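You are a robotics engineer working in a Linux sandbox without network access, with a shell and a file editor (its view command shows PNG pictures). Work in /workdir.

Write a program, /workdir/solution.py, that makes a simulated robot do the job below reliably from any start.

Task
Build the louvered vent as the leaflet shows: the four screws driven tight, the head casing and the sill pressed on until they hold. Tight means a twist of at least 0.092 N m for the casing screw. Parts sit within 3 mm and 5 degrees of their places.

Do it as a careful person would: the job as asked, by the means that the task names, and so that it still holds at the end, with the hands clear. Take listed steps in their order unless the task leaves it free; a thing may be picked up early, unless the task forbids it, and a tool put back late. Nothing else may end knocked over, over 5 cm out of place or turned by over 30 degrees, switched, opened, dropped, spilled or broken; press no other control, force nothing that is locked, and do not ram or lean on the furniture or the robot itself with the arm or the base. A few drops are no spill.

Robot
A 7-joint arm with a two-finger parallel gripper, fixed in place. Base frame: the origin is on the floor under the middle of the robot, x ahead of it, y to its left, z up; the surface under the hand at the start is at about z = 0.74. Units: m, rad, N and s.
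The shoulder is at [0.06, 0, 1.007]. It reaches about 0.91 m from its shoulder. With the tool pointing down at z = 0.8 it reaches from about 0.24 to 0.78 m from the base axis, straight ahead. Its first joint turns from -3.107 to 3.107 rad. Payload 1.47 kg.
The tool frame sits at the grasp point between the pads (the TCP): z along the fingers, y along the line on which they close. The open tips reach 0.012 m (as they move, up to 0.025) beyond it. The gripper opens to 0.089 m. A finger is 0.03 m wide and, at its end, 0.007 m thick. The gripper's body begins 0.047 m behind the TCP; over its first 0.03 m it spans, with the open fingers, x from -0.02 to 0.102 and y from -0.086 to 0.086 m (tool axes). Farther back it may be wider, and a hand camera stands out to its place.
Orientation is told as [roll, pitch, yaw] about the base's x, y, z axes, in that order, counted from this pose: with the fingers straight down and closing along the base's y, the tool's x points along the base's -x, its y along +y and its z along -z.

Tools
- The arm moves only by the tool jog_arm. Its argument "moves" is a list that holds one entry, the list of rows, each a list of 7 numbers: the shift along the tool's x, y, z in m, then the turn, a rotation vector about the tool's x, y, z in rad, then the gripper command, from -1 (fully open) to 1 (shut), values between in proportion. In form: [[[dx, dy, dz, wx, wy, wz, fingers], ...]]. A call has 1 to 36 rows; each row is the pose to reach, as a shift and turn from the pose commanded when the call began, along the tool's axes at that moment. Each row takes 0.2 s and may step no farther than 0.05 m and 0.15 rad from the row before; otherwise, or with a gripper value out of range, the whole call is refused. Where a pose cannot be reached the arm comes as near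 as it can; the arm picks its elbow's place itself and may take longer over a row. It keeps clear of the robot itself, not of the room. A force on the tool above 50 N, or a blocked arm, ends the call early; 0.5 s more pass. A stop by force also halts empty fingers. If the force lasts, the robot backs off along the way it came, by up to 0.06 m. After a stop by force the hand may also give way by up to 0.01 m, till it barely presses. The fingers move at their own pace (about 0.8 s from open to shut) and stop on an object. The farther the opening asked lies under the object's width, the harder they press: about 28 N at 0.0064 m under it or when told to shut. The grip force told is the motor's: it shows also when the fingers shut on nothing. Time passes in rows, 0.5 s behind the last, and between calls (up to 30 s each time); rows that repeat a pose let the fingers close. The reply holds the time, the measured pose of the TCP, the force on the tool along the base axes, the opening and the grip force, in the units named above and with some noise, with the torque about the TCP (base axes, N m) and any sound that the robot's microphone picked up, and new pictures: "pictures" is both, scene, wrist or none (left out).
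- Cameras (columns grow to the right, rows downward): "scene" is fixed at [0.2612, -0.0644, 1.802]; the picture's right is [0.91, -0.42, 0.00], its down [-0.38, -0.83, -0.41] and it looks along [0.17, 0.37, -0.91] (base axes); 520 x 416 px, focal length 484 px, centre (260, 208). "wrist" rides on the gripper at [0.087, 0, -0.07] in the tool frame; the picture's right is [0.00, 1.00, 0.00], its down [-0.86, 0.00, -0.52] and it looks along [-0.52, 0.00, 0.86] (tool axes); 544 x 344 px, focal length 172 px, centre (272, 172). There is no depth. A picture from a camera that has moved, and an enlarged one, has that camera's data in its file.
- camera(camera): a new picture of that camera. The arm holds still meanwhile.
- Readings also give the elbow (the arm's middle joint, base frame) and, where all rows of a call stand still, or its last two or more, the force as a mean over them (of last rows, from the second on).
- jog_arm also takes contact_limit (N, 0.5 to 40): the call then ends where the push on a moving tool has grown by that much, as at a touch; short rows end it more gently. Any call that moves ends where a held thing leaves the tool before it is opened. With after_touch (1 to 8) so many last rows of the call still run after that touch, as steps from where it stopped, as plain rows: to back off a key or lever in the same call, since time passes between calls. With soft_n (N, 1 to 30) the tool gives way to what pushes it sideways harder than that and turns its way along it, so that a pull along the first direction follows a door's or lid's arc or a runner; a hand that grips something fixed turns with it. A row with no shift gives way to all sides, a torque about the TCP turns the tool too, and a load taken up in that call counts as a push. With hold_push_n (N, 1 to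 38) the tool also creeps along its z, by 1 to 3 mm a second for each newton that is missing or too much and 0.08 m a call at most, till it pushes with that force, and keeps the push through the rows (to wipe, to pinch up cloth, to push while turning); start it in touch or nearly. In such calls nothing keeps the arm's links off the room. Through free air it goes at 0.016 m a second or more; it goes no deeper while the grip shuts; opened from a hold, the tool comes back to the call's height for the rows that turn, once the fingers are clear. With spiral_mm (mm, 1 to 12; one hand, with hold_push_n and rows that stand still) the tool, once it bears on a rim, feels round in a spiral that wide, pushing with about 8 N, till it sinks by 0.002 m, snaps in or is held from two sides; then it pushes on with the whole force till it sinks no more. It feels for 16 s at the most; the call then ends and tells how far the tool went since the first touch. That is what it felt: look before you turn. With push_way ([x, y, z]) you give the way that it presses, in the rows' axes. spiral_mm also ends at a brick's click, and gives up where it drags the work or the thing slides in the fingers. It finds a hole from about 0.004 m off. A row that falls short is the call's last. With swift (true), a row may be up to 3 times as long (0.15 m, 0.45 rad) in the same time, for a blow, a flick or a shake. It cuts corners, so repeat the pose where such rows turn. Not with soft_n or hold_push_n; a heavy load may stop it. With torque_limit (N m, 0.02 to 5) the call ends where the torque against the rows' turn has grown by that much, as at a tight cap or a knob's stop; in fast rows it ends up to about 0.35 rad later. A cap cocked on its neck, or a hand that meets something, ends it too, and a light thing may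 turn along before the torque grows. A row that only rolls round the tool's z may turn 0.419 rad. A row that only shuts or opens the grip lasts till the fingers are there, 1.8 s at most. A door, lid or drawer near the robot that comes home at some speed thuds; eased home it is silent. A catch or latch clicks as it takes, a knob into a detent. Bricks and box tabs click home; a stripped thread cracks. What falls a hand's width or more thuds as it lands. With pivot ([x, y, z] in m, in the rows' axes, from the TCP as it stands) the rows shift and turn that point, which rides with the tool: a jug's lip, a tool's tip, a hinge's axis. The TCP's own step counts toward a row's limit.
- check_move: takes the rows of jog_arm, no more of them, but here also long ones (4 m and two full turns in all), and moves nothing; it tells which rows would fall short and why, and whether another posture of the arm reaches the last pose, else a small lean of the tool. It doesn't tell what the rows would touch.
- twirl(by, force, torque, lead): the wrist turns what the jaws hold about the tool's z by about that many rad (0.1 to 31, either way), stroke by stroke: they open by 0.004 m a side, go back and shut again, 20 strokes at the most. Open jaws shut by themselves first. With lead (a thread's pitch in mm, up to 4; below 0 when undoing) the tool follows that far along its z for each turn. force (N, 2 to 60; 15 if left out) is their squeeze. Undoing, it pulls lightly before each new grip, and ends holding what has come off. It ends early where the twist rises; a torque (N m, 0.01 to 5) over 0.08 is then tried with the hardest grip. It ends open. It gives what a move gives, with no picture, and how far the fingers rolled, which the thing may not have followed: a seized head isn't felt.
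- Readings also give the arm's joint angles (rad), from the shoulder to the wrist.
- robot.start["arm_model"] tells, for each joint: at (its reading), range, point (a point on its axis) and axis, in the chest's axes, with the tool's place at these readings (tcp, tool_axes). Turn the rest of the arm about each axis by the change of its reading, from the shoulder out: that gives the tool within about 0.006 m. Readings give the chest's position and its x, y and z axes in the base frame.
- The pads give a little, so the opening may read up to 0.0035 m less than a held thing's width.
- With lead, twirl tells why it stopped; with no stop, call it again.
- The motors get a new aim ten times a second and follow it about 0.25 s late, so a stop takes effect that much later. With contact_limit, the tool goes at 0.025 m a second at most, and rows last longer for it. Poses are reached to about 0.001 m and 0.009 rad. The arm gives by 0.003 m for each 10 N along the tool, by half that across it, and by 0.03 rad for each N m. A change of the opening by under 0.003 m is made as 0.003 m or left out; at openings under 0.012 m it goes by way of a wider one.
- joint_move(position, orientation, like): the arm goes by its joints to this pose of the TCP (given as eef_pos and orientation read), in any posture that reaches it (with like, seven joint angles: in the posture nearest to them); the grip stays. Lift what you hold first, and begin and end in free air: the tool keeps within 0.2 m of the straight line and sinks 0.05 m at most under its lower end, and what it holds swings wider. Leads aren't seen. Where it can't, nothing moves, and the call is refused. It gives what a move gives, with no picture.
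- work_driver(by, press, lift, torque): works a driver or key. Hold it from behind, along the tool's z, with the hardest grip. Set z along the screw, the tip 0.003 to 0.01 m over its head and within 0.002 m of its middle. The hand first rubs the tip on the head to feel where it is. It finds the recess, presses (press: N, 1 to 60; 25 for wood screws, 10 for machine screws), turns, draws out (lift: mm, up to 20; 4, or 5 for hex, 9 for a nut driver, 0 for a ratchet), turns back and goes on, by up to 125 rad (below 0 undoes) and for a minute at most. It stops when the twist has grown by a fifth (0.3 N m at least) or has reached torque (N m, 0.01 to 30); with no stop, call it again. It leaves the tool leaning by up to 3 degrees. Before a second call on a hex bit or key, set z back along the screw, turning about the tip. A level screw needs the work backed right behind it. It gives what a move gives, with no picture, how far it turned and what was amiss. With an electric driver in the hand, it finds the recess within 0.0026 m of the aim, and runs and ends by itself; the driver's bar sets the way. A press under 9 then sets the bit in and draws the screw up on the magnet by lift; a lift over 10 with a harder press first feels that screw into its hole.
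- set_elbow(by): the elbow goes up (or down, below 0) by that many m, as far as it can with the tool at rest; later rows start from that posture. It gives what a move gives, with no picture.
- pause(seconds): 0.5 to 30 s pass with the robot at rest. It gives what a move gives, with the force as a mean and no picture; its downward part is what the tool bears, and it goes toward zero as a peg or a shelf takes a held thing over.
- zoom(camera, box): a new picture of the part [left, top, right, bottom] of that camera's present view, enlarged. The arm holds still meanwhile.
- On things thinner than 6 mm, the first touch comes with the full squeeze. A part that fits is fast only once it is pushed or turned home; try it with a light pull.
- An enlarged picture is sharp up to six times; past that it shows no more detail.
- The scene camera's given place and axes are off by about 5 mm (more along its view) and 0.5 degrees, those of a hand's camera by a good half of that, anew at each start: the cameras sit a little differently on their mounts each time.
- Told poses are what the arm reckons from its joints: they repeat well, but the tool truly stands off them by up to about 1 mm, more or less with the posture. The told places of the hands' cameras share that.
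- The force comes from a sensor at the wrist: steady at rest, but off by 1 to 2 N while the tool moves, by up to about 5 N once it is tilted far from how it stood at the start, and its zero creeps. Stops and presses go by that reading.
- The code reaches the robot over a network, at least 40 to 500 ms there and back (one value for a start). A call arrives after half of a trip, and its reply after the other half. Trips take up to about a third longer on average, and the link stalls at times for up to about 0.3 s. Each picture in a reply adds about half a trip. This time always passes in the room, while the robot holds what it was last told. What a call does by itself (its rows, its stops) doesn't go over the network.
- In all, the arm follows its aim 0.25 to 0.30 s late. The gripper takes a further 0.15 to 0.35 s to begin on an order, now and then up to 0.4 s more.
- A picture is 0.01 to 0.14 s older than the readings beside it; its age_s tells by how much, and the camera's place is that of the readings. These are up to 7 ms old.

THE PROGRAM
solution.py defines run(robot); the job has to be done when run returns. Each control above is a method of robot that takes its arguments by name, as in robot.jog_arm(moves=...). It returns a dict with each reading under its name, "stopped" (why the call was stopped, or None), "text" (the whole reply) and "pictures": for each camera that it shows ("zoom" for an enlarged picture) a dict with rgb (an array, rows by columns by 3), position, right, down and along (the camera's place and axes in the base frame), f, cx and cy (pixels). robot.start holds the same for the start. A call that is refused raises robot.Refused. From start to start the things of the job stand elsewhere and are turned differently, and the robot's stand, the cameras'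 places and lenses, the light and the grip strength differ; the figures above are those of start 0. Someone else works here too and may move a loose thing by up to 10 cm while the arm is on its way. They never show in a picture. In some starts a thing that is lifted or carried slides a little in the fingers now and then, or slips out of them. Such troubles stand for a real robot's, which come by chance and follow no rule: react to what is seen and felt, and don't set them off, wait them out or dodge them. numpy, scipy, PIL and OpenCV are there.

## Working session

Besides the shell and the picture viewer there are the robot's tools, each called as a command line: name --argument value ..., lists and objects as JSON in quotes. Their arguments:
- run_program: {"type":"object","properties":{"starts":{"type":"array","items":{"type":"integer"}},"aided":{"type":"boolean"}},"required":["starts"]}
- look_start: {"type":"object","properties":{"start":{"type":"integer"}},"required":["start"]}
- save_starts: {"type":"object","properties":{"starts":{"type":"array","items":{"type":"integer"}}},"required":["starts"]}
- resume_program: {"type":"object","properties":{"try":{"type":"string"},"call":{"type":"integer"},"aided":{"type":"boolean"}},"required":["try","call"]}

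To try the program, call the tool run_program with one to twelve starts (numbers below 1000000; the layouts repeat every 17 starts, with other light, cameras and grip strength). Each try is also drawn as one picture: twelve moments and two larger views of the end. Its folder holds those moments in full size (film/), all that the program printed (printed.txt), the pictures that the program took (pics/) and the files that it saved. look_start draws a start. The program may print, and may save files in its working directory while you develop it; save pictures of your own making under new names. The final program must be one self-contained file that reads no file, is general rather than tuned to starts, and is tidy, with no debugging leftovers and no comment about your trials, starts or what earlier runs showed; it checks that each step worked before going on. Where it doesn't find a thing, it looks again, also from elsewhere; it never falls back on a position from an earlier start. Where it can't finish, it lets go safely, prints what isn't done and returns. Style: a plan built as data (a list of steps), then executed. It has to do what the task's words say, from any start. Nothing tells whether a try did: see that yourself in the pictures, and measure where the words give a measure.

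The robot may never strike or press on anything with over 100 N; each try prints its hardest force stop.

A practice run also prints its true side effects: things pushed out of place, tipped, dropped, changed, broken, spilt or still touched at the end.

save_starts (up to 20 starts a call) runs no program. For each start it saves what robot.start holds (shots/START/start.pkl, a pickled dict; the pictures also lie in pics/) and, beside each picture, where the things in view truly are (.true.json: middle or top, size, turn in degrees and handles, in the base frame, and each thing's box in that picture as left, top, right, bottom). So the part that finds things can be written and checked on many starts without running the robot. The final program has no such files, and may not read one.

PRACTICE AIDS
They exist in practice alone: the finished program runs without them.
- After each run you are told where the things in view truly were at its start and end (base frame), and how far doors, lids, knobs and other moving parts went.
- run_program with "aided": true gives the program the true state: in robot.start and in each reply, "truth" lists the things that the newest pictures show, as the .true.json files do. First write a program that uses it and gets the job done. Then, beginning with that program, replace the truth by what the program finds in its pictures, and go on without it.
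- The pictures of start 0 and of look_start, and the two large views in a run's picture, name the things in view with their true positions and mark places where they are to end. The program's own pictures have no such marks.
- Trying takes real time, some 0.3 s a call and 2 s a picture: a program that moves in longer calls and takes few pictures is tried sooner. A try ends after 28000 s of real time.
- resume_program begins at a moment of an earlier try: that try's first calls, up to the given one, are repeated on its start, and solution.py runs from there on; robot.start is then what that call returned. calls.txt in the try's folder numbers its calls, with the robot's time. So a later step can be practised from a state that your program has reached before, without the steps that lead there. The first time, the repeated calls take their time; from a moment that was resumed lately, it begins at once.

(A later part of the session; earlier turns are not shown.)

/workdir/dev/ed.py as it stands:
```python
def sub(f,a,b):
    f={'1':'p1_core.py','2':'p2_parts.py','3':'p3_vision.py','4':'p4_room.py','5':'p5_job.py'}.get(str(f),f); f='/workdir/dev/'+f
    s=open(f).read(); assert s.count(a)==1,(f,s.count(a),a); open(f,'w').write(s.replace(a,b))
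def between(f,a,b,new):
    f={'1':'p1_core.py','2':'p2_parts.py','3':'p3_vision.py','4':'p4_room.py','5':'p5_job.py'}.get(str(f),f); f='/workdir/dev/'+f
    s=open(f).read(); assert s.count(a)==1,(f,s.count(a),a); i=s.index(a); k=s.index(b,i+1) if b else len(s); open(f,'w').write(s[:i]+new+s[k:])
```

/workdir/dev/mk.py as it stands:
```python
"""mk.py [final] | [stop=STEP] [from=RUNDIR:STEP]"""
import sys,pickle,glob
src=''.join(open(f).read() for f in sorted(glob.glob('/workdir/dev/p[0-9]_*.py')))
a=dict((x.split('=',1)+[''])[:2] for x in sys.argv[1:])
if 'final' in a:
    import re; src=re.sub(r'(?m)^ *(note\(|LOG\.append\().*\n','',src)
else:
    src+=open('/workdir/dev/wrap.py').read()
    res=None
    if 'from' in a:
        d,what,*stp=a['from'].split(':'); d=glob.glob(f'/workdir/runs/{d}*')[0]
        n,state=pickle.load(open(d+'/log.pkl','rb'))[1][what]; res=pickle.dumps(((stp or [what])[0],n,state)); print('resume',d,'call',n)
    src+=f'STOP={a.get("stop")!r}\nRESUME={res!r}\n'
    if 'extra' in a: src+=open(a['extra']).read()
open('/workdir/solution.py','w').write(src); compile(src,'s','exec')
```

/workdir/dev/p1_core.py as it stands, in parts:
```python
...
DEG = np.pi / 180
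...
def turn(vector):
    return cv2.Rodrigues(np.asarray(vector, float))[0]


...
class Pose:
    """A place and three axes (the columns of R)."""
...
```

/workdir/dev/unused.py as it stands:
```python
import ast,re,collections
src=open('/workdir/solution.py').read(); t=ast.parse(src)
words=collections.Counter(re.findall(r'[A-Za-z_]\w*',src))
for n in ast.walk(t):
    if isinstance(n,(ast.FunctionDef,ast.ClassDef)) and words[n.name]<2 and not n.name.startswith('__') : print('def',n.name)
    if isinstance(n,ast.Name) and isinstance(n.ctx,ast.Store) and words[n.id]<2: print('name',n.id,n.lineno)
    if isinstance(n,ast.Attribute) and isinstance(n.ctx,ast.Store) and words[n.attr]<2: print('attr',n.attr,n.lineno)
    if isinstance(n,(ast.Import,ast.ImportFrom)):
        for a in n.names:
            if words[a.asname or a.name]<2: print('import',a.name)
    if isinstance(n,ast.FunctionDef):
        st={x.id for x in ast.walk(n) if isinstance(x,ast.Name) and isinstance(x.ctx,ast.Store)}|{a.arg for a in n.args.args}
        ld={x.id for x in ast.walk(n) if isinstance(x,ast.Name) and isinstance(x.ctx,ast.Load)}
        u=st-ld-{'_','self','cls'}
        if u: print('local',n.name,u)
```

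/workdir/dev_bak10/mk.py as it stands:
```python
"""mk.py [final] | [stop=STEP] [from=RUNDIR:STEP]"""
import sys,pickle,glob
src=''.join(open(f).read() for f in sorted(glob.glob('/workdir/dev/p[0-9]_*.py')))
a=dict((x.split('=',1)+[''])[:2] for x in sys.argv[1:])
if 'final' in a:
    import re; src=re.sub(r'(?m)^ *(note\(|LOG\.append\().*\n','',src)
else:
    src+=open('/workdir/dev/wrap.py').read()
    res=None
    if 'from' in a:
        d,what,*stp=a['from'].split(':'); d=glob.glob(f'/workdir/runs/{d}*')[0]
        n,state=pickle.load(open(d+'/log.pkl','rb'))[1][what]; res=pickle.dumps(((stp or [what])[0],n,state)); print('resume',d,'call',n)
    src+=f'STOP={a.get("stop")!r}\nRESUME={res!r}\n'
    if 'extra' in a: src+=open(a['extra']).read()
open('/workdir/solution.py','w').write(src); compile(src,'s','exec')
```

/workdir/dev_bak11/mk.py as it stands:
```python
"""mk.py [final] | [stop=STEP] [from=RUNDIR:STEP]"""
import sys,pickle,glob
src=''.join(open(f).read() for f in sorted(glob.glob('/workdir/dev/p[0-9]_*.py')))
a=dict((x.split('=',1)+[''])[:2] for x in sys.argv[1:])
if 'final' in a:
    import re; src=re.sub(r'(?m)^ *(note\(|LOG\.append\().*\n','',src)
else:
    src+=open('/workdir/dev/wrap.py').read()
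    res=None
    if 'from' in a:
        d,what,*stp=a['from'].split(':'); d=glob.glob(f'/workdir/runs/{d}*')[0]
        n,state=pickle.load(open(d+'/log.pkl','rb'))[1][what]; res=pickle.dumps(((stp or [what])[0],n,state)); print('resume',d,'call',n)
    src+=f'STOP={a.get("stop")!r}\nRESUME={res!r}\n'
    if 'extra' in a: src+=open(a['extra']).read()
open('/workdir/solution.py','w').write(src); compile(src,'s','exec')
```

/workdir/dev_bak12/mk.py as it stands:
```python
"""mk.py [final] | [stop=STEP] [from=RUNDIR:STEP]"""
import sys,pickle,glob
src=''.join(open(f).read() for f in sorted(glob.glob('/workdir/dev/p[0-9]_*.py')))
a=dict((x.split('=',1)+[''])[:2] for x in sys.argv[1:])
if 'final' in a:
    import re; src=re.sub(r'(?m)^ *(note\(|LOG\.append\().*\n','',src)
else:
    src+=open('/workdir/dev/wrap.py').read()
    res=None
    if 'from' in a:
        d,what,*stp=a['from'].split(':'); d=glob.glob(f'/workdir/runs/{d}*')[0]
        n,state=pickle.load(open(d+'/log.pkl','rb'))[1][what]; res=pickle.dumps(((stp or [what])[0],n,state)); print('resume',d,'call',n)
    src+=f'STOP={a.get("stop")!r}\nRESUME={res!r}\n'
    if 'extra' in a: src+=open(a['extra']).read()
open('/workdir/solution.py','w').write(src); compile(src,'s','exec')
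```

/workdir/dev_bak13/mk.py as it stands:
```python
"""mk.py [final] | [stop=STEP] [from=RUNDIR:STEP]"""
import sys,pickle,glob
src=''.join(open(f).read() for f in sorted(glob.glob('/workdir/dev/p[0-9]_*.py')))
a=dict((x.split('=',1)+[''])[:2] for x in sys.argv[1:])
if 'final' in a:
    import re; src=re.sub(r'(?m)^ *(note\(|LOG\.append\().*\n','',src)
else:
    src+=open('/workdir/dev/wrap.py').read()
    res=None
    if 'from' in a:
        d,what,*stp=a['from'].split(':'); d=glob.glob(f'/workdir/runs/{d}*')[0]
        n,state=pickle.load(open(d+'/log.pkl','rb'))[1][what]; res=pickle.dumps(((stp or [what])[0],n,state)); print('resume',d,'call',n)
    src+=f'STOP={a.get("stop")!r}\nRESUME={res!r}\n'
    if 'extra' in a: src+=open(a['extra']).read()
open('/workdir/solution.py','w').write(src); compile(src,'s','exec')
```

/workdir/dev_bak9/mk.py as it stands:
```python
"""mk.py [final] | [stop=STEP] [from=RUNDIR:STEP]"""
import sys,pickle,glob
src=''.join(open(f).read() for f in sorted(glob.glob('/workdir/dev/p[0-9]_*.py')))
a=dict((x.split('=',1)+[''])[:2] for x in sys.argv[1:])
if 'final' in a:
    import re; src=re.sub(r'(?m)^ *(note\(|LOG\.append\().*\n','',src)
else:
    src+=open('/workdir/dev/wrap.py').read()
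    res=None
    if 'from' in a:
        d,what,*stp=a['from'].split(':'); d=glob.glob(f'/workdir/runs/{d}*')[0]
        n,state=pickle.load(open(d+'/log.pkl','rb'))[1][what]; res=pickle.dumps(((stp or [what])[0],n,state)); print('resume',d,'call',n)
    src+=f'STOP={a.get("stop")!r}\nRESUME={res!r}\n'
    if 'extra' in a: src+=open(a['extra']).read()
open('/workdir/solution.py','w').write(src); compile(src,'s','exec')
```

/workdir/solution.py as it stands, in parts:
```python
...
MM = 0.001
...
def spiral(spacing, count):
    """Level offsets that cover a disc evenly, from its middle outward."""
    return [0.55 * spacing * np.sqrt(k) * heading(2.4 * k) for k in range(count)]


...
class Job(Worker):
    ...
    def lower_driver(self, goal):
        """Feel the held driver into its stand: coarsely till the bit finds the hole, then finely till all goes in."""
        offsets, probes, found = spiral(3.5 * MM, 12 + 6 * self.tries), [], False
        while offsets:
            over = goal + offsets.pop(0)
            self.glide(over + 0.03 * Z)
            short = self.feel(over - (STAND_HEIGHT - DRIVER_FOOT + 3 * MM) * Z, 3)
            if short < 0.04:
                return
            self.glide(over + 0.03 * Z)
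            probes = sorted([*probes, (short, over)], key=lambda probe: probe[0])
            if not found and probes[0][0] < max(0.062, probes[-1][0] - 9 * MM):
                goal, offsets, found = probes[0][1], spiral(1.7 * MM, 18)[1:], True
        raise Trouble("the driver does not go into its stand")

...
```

```bash
cd /workdir/runs; grep -v "jog_arm {'contact" 134_start235/log.txt | cut -c1-130 | head -120
```

```text
[505] == drive screw 3 t None
[508]    feel short 3.9 tcp [-67.7 -74.7 232.7] q [ 1.   0.6  0.1  1.4 -0.9  1.6 -1. ]
[511]    BIT 0.80122185 [ 1.8 -0.4  0. ] [  8.4   0.5 169.7]
[513]    feel short 8.0 tcp [-113.6  -74.7  244.6] q [ 1.1  0.7  0.2  1.2 -0.9  1.7 -1. ]
[513] drive [0. 0. 0.] 0.011991165469408049
[514]     jog_arm {'hold_push_n': 8} stop:  [] F [-1.1, -1.1, 3.9] M [-0.05, 0.23, 0.05] gap 0.042 z 0.9824
[515]     jog_arm {'hold_push_n': 10} stop:  [] F [-1.2, -1.5, 4.9] M [-0.07, 0.25, 0.06] gap 0.042 z 0.9788
[516]     jog_arm {'hold_push_n': 10} stop:  [] F [-1.8, -1.4, 5.1] M [-0.12, 0.2, 0.08] gap 0.042 z 0.9749
[517]     jog_arm {'hold_push_n': 10} stop:  ['heard: click'] F [-1.8, -1.1, 6.4] M [-0.14, 0.14, 0.53] gap 0.042 z 0.973
[517]    FREE 9.5 49.00000000000001
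[518]    FREE 4.2 42.00000000000001
[519]    FREE 0.5 43.0
[520]    FREE -1.8000000000000003 13.0
[521]    FREE -1.4 4.0
[522]    FREE -0.7999999999999998 3.0000000000000004
[524] == drive screw 4 t 1029.6
[527]    feel short 3.9 tcp [ 51.3 -73.2 232.5] q [ 0.8  0.5  0.1  1.5 -0.9  1.4 -1.1]
[530]    BIT 0.82745826 [0.4 0.2 0. ] [  8.4   0.5 169.5]
[532]    feel short 7.8 tcp [ 96.2 -74.7 244.3] q [ 0.8  0.5  0.1  1.6 -1.   1.3 -1.2]
[532] drive [0. 0. 0.] 0.01178319830609421
[533]     jog_arm {'hold_push_n': 8} stop:  [] F [-1.5, -1.5, 3.7] M [-0.01, 0.29, 0.08] gap 0.042 z 0.9822
[534]     jog_arm {'hold_push_n': 10} stop:  [] F [-1.6, -1.5, 5.1] M [-0.02, 0.36, 0.06] gap 0.042 z 0.9791
[535]     jog_arm {'hold_push_n': 10} stop:  [] F [-1.6, -1.5, 5.0] M [-0.02, 0.35, 0.06] gap 0.042 z 0.9755
[536]     jog_arm {'hold_push_n': 10} stop:  ['heard: click'] F [-1.8, -2.0, 6.3] M [-0.15, 0.34, 0.58] gap 0.042 z 0.973
[536]    FREE 9.5 51.0
[537]    FREE 5.4 43.0
[538]    FREE -0.3999999999999999 40.0
[539]    FREE -2.8999999999999995 1.9999999999999991
[540]    FREE 1.2000000000000002 -3.0000000000000004
[542] == put the driver back t 1062.9
[545]    feel short 66.2 tcp [306.2 108.  239.8] q [ 0.3  1.   0.2  0.9 -0.9  0.5 -2.3]
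[548]    feel short 65.7 tcp [304.7 107.2 239.3] q [ 0.3  1.   0.2  0.9 -0.9  0.5 -2.3]
[551]    feel short 65.9 tcp [309.5 105.6 239.5] q [ 0.3  1.   0.2  0.9 -0.9  0.5 -2.3]
[554]    feel short 66.1 tcp [306.1 111.4 239.7] q [ 0.3  1.   0.2  0.9 -0.8  0.5 -2.3]
[557]    feel short 66.0 tcp [304.7 104.4 239.6] q [ 0.3  1.   0.2  0.9 -0.9  0.5 -2.3]
[560]    feel short 65.9 tcp [311.1 108.3 239.5] q [ 0.3  1.   0.2  0.9 -0.8  0.5 -2.3]
[563]    feel short 66.0 tcp [303.  109.5 239.6] q [ 0.3  1.   0.2  0.9 -0.8  0.5 -2.3]
[566]    feel short 66.1 tcp [309.1 103.2 239.7] q [ 0.3  1.   0.2  0.9 -0.9  0.5 -2.3]
[569]    feel short 69.5 tcp [309.1 112.1 243.1] q [ 0.3  1.   0.2  0.8 -0.8  0.5 -2.3]
[572]    feel short 69.6 tcp [302.  104.8 243.2] q [ 0.3  1.   0.2  0.9 -0.8  0.5 -2.3]
[575]    feel short 69.4 tcp [312.4 105.2 243. ] q [ 0.3  1.   0.2  0.9 -0.8  0.5 -2.3]
[578]    feel short 69.4 tcp [303.7 113.3 243. ] q [ 0.3  1.   0.2  0.8 -0.8  0.5 -2.3]
[579] PRINT put the driver back: the driver does not go into its stand
[583]    feel short 1.6 tcp [ 52.7  53.8 230.2] q [ 0.9  0.8  0.   1.1 -0.9  1.3 -1.4]
[586]    BIT 0.1390178 [-2.1 -8.4 -0. ] [  8.4  18.5 167.2]
[588]    BIT 0.1466069 [ 3.6 -6.1 -0. ] [  8.4  18.5 167.2]
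[591]    feel short 71.8 tcp [307.3 107.3 243. ] q [ 0.3  1.   0.2  0.9 -0.8  0.5 -2.3]
[594]    feel short 72.1 tcp [304.5 106.9 243.3] q [ 0.3  1.   0.2  0.9 -0.8  0.5 -2.3]
[597]    feel short 71.9 tcp [308.9 106.  243.1] q [ 0.3  1.   0.2  0.9 -0.8  0.5 -2.3]
[600]    feel short 71.8 tcp [306.  110.3 243. ] q [ 0.3  1.   0.2  0.9 -0.8  0.5 -2.3]
[603]    feel short 71.9 tcp [304.6 104.5 243.1] q [ 0.3  1.   0.2  0.9 -0.8  0.5 -2.3]
[606]    feel short 71.8 tcp [311.1 108.  243. ] q [ 0.3  1.   0.2  0.9 -0.8  0.5 -2.3]
[609]    feel short 75.6 tcp [302.2 109.9 246.8] q [ 0.3  1.   0.2  0.9 -0.8  0.5 -2.3]
[612]    feel short 75.6 tcp [309.  102.7 246.8] q [ 0.3  1.   0.2  0.9 -0.8  0.5 -2.3]
[615]    feel short 75.5 tcp [309.3 112.3 246.7] q [ 0.3  1.   0.2  0.8 -0.8  0.5 -2.3]
[618]    feel short 75.4 tcp [301.  104.8 246.6] q [ 0.3  1.   0.2  0.9 -0.8  0.5 -2.3]
[621]    feel short 75.5 tcp [312.6 105.9 246.7] q [ 0.3  1.   0.2  0.9 -0.8  0.5 -2.3]
[624]    feel short 75.6 tcp [304.  113.5 246.8] q [ 0.3  1.   0.2  0.8 -0.8  0.5 -2.3]
[627]    feel short 75.4 tcp [305.5 100.8 246.6] q [ 0.3  0.9  0.2  1.  -0.8  0.5 -2.3]
[630]    feel short 75.3 tcp [312.7 110.9 246.5] q [ 0.3  1.   0.2  0.8 -0.8  0.5 -2.3]
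[633]    feel short 75.5 tcp [300.2 108.9 246.7] q [ 0.3  1.   0.2  0.9 -0.8  0.5 -2.3]
[636]    feel short 75.5 tcp [311.8 101.2 246.7] q [ 0.3  1.   0.2  0.9 -0.8  0.5 -2.3]
[639]    feel short 75.6 tcp [308.5 114.5 246.8] q [ 0.3  1.   0.2  0.8 -0.8  0.5 -2.3]
[642]    feel short 75.7 tcp [301.1 101.2 246.9] q [ 0.3  0.9  0.2  1.  -0.8  0.5 -2.3]
[643] PRINT put the driver back: the driver does not go into its stand
[647]    feel short -1.1 tcp [-57.8 -91.9 225.2] q [ 1.   0.5  0.1  1.5 -0.9  1.5 -1. ]
[650]    BIT 0.010652896 [-0.6  0.1  0. ] [  8.4  18.5 162.2]
[652]    BIT 0.21256825 [-28.5 -12.3   0.1] [  8.4  18.5 162.2]
[655]    feel short 80.7 tcp [306.6 106.5 246.9] q [ 0.3  1.   0.2  0.9 -0.8  0.5 -2.3]
[658]    feel short 80.9 tcp [305.6 106.6 247.1] q [ 0.3  1.   0.2  0.9 -0.8  0.5 -2.3]
[661]    feel short 80.8 tcp [308.7 105.6 247. ] q [ 0.3  1.   0.2  0.9 -0.8  0.5 -2.3]
[664]    feel short 80.9 tcp [306.2 110.4 247.1] q [ 0.3  1.   0.2  0.9 -0.8  0.5 -2.3]
[667]    feel short 80.7 tcp [304.5 104.4 246.9] q [ 0.3  1.   0.2  0.9 -0.8  0.5 -2.3]
[670]    feel short 80.6 tcp [310.7 108.  246.8] q [ 0.3  1.   0.2  0.9 -0.8  0.5 -2.3]
[673]    feel short 80.7 tcp [302.8 109.8 246.9] q [ 0.3  1.   0.2  0.9 -0.8  0.5 -2.3]
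[676]    feel short 80.8 tcp [308.4 102.4 247. ] q [ 0.3  1.   0.2  0.9 -0.8  0.5 -2.3]
[679]    feel short 80.7 tcp [309.3 112.2 246.9] q [ 0.3  1.   0.2  0.8 -0.8  0.5 -2.3]
[682]    feel short 80.8 tcp [301.2 105.2 247. ] q [ 0.3  1.   0.2  0.9 -0.8  0.5 -2.3]
[685]    feel short 80.7 tcp [312.8 105.1 246.9] q [ 0.3  1.   0.2  0.9 -0.8  0.5 -2.3]
[688]    feel short 80.6 tcp [304.6 113.3 246.8] q [ 0.3  1.   0.2  0.8 -0.8  0.5 -2.3]
[691]    feel short 80.6 tcp [305.  100.5 246.8] q [ 0.3  0.9  0.2  1.  -0.8  0.5 -2.3]
[694]    feel short 80.6 tcp [313.  110.2 246.8] q [ 0.3  1.   0.2  0.8 -0.8  0.5 -2.3]
[697]    feel short 80.7 tcp [299.7 108.2 246.9] q [ 0.3  1.   0.2  0.9 -0.8  0.5 -2.3]
[700]    feel short 80.9 tcp [311.7 101.4 247.1] q [ 0.3  1.   0.2  0.9 -0.8  0.5 -2.3]
[703]    feel short 80.7 tcp [307.6 115.  246.9] q [ 0.3  1.   0.2  0.8 -0.8  0.6 -2.3]
[706]    feel short 85.0 tcp [301.1 102.2 251.2] q [ 0.3  0.9  0.2  1.  -0.8  0.5 -2.3]
[709]    feel short 85.1 tcp [315.2 107.2 251.3] q [ 0.3  1.   0.2  0.9 -0.8  0.5 -2.3]
[712]    feel short 85.0 tcp [301.1 113.  251.2] q [ 0.3  1.   0.2  0.9 -0.8  0.5 -2.3]
[715]    feel short 85.0 tcp [307.9  98.6 251.2] q [ 0.3  0.9  0.2  1.  -0.8  0.5 -2.3]
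[718]    feel short 84.9 tcp [312.4 114.2 251.1] q [ 0.3  1.   0.2  0.8 -0.8  0.6 -2.4]
[721]    feel short 84.7 tcp [298.5 105.1 250.9] q [ 0.3  0.9  0.2  0.9 -0.8  0.5 -2.3]
[724]    feel short 84.9 tcp [314.8 102.1 251.1] q [ 0.3  1.   0.2  0.9 -0.8  0.5 -2.3]
[725] PRINT put the driver back: the driver does not go into its stand
[729]    feel short -0.6 tcp [-59.4 -92.1 220.6] q [ 1.   0.5  0.1  1.5 -0.9  1.5 -1. ]
[732]    BIT 0.011551147 [ 0.5  1.9 -0. ] [  8.4  18.5 157.6]
[734]    BIT 0.20457034 [-17.6 -10.8  -0. ] [  8.4  18.5 157.6]
[737]    feel short 89.6 tcp [307.  106.8 251.2] q [ 0.3  1.   0.2  0.9 -0.8  0.5 -2.3]
[740]    feel short 89.6 tcp [305.5 107.  251.2] q [ 0.3  1.   0.2  0.9 -0.8  0.5 -2.3]
[743]    feel short 89.5 tcp [309.3 105.6 251.1] q [ 0.3  1.   0.2  0.9 -0.8  0.5 -2.3]
[746]    feel short 89.5 tcp [306.3 110.4 251.1] q [ 0.3  1.   0.2  0.9 -0.8  0.5 -2.3]
[749]    feel short 89.8 tcp [305.1 104.  251.4] q [ 0.3  1.   0.2  0.9 -0.8  0.5 -2.3]
[752]    feel short 89.6 tcp [311.3 108.5 251.2] q [ 0.3  1.   0.2  0.9 -0.8  0.5 -2.3]
[755]    feel short 89.7 tcp [302.8 109.5 251.3] q [ 0.3  1.   0.2  0.9 -0.8  0.5 -2.3]
[758]    feel short 89.7 tcp [308.8 101.9 251.3] q [ 0.3  1.   0.2  0.9 -0.8  0.5 -2.3]
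[761]    feel short 89.5 tcp [309.3 112.4 251.1] q [ 0.3  1.   0.2  0.8 -0.8  0.6 -2.3]
[764]    feel short 89.5 tcp [301.8 105.3 251.1] q [ 0.3  1.   0.2  0.9 -0.8  0.5 -2.3]
[767]    feel short 89.6 tcp [312.7 104.9 251.2] q [ 0.3  1.   0.2  0.9 -0.8  0.5 -2.3]
[770]    feel short 89.5 tcp [304.1 113.2 251.1] q [ 0.3  1.   0.2  0.8 -0.8  0.6 -2.3]
[773]    feel short 89.3 tcp [305.5 101.2 250.9] q [ 0.3  0.9  0.2  1.  -0.8  0.5 -2.3]
[776]    feel short 89.4 tcp [312.9 111.2 251. ] q [ 0.3  1.   0.2  0.8 -0.8  0.6 -2.4]
[779]    feel short 89.4 tcp [300.  108.8 251. ] q [ 0.3  1.   0.2  0.9 -0.8  0.5 -2.3]
[782]    feel short 89.6 tcp [311.5 101.5 251.2] q [ 0.3  1.   0.2  0.9 -0.8  0.5 -2.3]
[785]    feel short 89.3 tcp [306.9 114.9 250.9] q [ 0.3  1.   0.2  0.8 -0.8  0.6 -2.3]
[788]    feel short 89.7 tcp [301.1 101.8 251.3] q [ 0.3  0.9  0.2  1.  -0.8  0.5 -2.3]
[791]    feel short 89.4 tcp [315.1 107.1 251. ] q [ 0.3  1.   0.2  0.9 -0.8  0.5 -2.3]
[794]    feel short 89.6 tcp [301.2 112.6 251.2] q [ 0.3  1.   0.2  0.9 -0.8  0.6 -2.3]
[797]    feel short 89.8 tcp [307.2  99.1 251.4] q [ 0.3  0.9  0.2  1.  -0.8  0.5 -2.3]
[800]    feel short 89.6 tcp [312.4 114.4 251.2] q [ 0.3  1.   0.2  0.8 -0.8  0.6 -2.4]
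[803]    feel short 89.7 tcp [298.2 105.6 251.3] q [ 0.3  0.9  0.2  0.9 -0.8  0.5 -2.3]
[806]    feel short 89.6 tcp [313.8 102.4 251.2] q [ 0.3  1.   0.2  0.9 -0.8  0.5 -2.3]
```

```bash
cd /workdir/dev; cat > x_drv.py <<'E'
TRIES=2
_c2=carry_out
def carry_out(job,step):
    if step[0]=='drive screw 3': job.tight={0,1}
    if step[0]=='put the driver back':
        job.hold=Pose(R=turn(Y*5*DEG))@job.hold
    if _c2(job,step): return True
    raise SystemExit
E
python3 mk.py "from=132_start235:drive screw 3" "stop=sill" extra=x_drv.py
```

```text
resume /workdir/runs/132_start235 call 505
```

resume_program --try "132_start235" --call 505

```text
start 235: the program ran to its end; ended at 1177 s after 102 calls; force stops 0; side effects: none; picture: runs/135_start235/film.png
truly, at the start (base frame, m): louver slat middle [0.232, 0.515, 0.774], turned 45.0 degrees; louver slat middle [0.252, 0.535, 0.774], turned 45.0 degrees; louver slat middle [0.272, 0.554, 0.774], turned 45.0 degrees; louver slat middle [0.291, 0.574, 0.774], turned 45.0 degrees; louver slat middle [0.311, 0.594, 0.774], turned 45.0 degrees; louver slat middle [0.331, 0.614, 0.774], turned 45.0 degrees; louver slat middle [0.351, 0.633, 0.774], turned 45.0 degrees; louver slat middle [0.371, 0.653, 0.774], turned 45.0 degrees; louver slat middle [0.39, 0.673, 0.774], turned 45.0 degrees; side casing middle [0.426, 0.254, 0.746], turned -41.0 degrees; side casing middle [0.458, 0.363, 0.746], turned -41.0 degrees; head casing middle [0.659, 0.18, 0.755], turned 154.0 degrees; dark sill middle [0.765, 0.113, 0.753], turned -43.0 degrees; vent frame middle [0.569, 0.428, 0.769], turned -45.0 degrees
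truly, at the end (base frame, m): louver slat middle [0.49, 0.507, 0.767], turned -45.0 degrees; louver slat middle [0.648, 0.349, 0.767], turned -45.0 degrees; louver slat middle [0.628, 0.368, 0.767], turned -45.0 degrees; louver slat middle [0.589, 0.408, 0.767], turned -45.0 degrees; louver slat middle [0.569, 0.428, 0.767], turned -45.0 degrees; louver slat middle [0.549, 0.448, 0.767], turned -45.0 degrees; louver slat middle [0.53, 0.468, 0.767], turned -45.0 degrees; louver slat middle [0.51, 0.488, 0.767], turned -45.0 degrees; side casing middle [0.517, 0.376, 0.796], turned -45.0 degrees; side casing middle [0.622, 0.48, 0.796], turned 135.0 degrees; head casing middle [0.659, 0.18, 0.755], turned 154.0 degrees; dark sill middle [0.765, 0.113, 0.753], turned -43.0 degrees; casing screw middle [0.696, 0.405, 0.793], turned -63.0 degrees; electric cross screwdriver middle [0.869, 0.306, 0.899], turned -82.0 degrees; way bar (green end pushed in: it drives in; red: o middle [0.865, 0.305, 0.848], slid to 0.005 (shut -0.005, open 0.005); cross screwdriver middle [0.899, 0.227, 0.841], turned -70.0 degrees
truly, parts that move: way bar (green end pushed in: it drives in; red: o slides from -5 (shut) to 5 (open) mm: 5 at the start, 5 to 5 on the way, 5 at the end; electric cross screwdriver shaft turns from 0 (shut) to 360 (open) degrees: -3834.7 at the start, -5697.7 to -3834.7 on the way, -5697.6 at the end
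[595] put the driver back: the driver does not go into its stand
[607] exit
```

```bash
cd /workdir/runs; awk '/== put the driver back/{f=1} f' 135_start235/log.txt | grep -v "jog_arm {'contact" | cut -c1-100 | head -50
```

```text
[558] == put the driver back t 1082.7
[561]    feel short 64.4 tcp [293.4 119.3 243.4] q [ 0.3  1.   0.2  0.9 -0.9  0.5 -2.2]
[564]    feel short 64.6 tcp [291.7 119.6 243.6] q [ 0.3  1.   0.2  0.9 -0.9  0.5 -2.2]
[567]    feel short 64.6 tcp [296.  117.6 243.6] q [ 0.3  1.   0.2  0.9 -0.9  0.5 -2.2]
[570]    feel short 64.9 tcp [292.9 123.1 243.9] q [ 0.3  1.   0.2  0.9 -0.9  0.5 -2.2]
[573]    feel short 64.5 tcp [290.9 115.9 243.5] q [ 0.3  1.   0.2  0.9 -0.9  0.5 -2.2]
[576]    feel short 64.5 tcp [297.9 120.5 243.5] q [ 0.3  1.   0.2  0.9 -0.9  0.5 -2.2]
[579]    feel short 64.7 tcp [289.6 122.2 243.7] q [ 0.3  1.   0.2  0.9 -0.9  0.5 -2.2]
[582]    feel short 64.5 tcp [295.3 114.7 243.5] q [ 0.3  1.   0.2  0.9 -0.9  0.5 -2.2]
[585]    feel short 64.7 tcp [295.9 125.1 243.7] q [ 0.3  1.   0.2  0.8 -0.9  0.5 -2.2]
[588]    feel short 64.4 tcp [288.2 117.3 243.4] q [ 0.3  1.   0.1  0.9 -0.9  0.5 -2.2]
[591]    feel short 66.5 tcp [299.  118.  245.5] q [ 0.3  1.   0.2  0.9 -0.9  0.5 -2.2]
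[594]    feel short 66.3 tcp [290.8 125.6 245.3] q [ 0.3  1.   0.1  0.8 -0.9  0.5 -2.2]
[595] PRINT put the driver back: the driver does not go into its stand
[599]    feel short 4.6 tcp [ 47.4  71.9 238.6] q [ 0.9  0.9 -0.   0.9 -1.   1.3 -1.4]
[602]    BIT 0.83328104 [-14.6  -0.1  -0.1] [  8.4   0.5 175.6]
[605]    feel short 1.9 tcp [294.3 119.9 182.9] q [ 0.3  1.1  0.2  0.9 -0.8  0.4 -2.4]
[607] == sill t 1177.1
[607] PRINT exit
```

```bash
cd /workdir/dev; python3 - <<'E'
exec(open('ed.py').read())
sub(5,'spiral(3.5 * MM, 12 + 6 * self.tries), [], False','spiral(3.5 * MM, 7 + 6 * self.tries), [], False')
E
mkdir -p ../dev_bak14; cp p*.py wrap.py ../dev_bak14/; python3 mk.py final; cd ..; awk 'length>120' solution.py; grep -n "note(\|LOG\|Proxy\|truth\|open(" solution.py; python3 dev/unused.py; wc -l solution.py; cp solution.py final_136.py; md5sum solution.py; grep -n "#" solution.py | cut -c1-150
```

```text
2583 solution.py
b8827a719c8e2bb821a8d272dc9b317e  solution.py
27:# ---------------------------------------------------------------- geometry
101:# ---------------------------------------------------------------- the arm
347:# ---------------------------------------------------------------- the parts
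349:# Each material's tone as it differs from the table's: log(red / green), log(blue / green) and
350:# log(green); then how far the hue and the brightness may stray.
474:# The edges of a slat that is seen from beyond its end: those that run up the picture, and those that run across it.
507:# ---------------------------------------------------------------- pictures
954:# ---------------------------------------------------------------- the hand in the room
1421:# ---------------------------------------------------------------- the job
1423:# Where to look for loose parts, in the frame's axes; the nearest to a part's usual side comes first.
1425:# The views that measure the frame: a place on it (mm), the camera's swing and slant (degrees), its distance (mm).
1428:# For each loose part: the search's step and least score, and the picture's half width.
1431:# For each bar: how high above its foot the fingertips stay, how high it may ride on its pegs before it is pressed,
1432:# the places along it (mm) to take it, the best first, and the known things of its colour.
1437:# Grips on the driver that keep its bit in the camera's view: the lean (degrees), the height and the set-back (mm).
1440:# Offsets, in a slat's axes, at which it is tried in its grooves.
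1447:# A way to take a slat: the tool's pose in the slat's axes, and the opening, before and after the jaws shut.
1484:    # ---- getting to know the place
1596:    # ---- loose parts
1854:    # ---- slats
1998:                askew = abs(moved.p[0]) > 3 * MM or abs(moved.x[2]) > 3 * DEG  # more than the camera may err
2062:    # ---- casings
2122:    # ---- screws
2475:    # ---- the sill and the head casing
```

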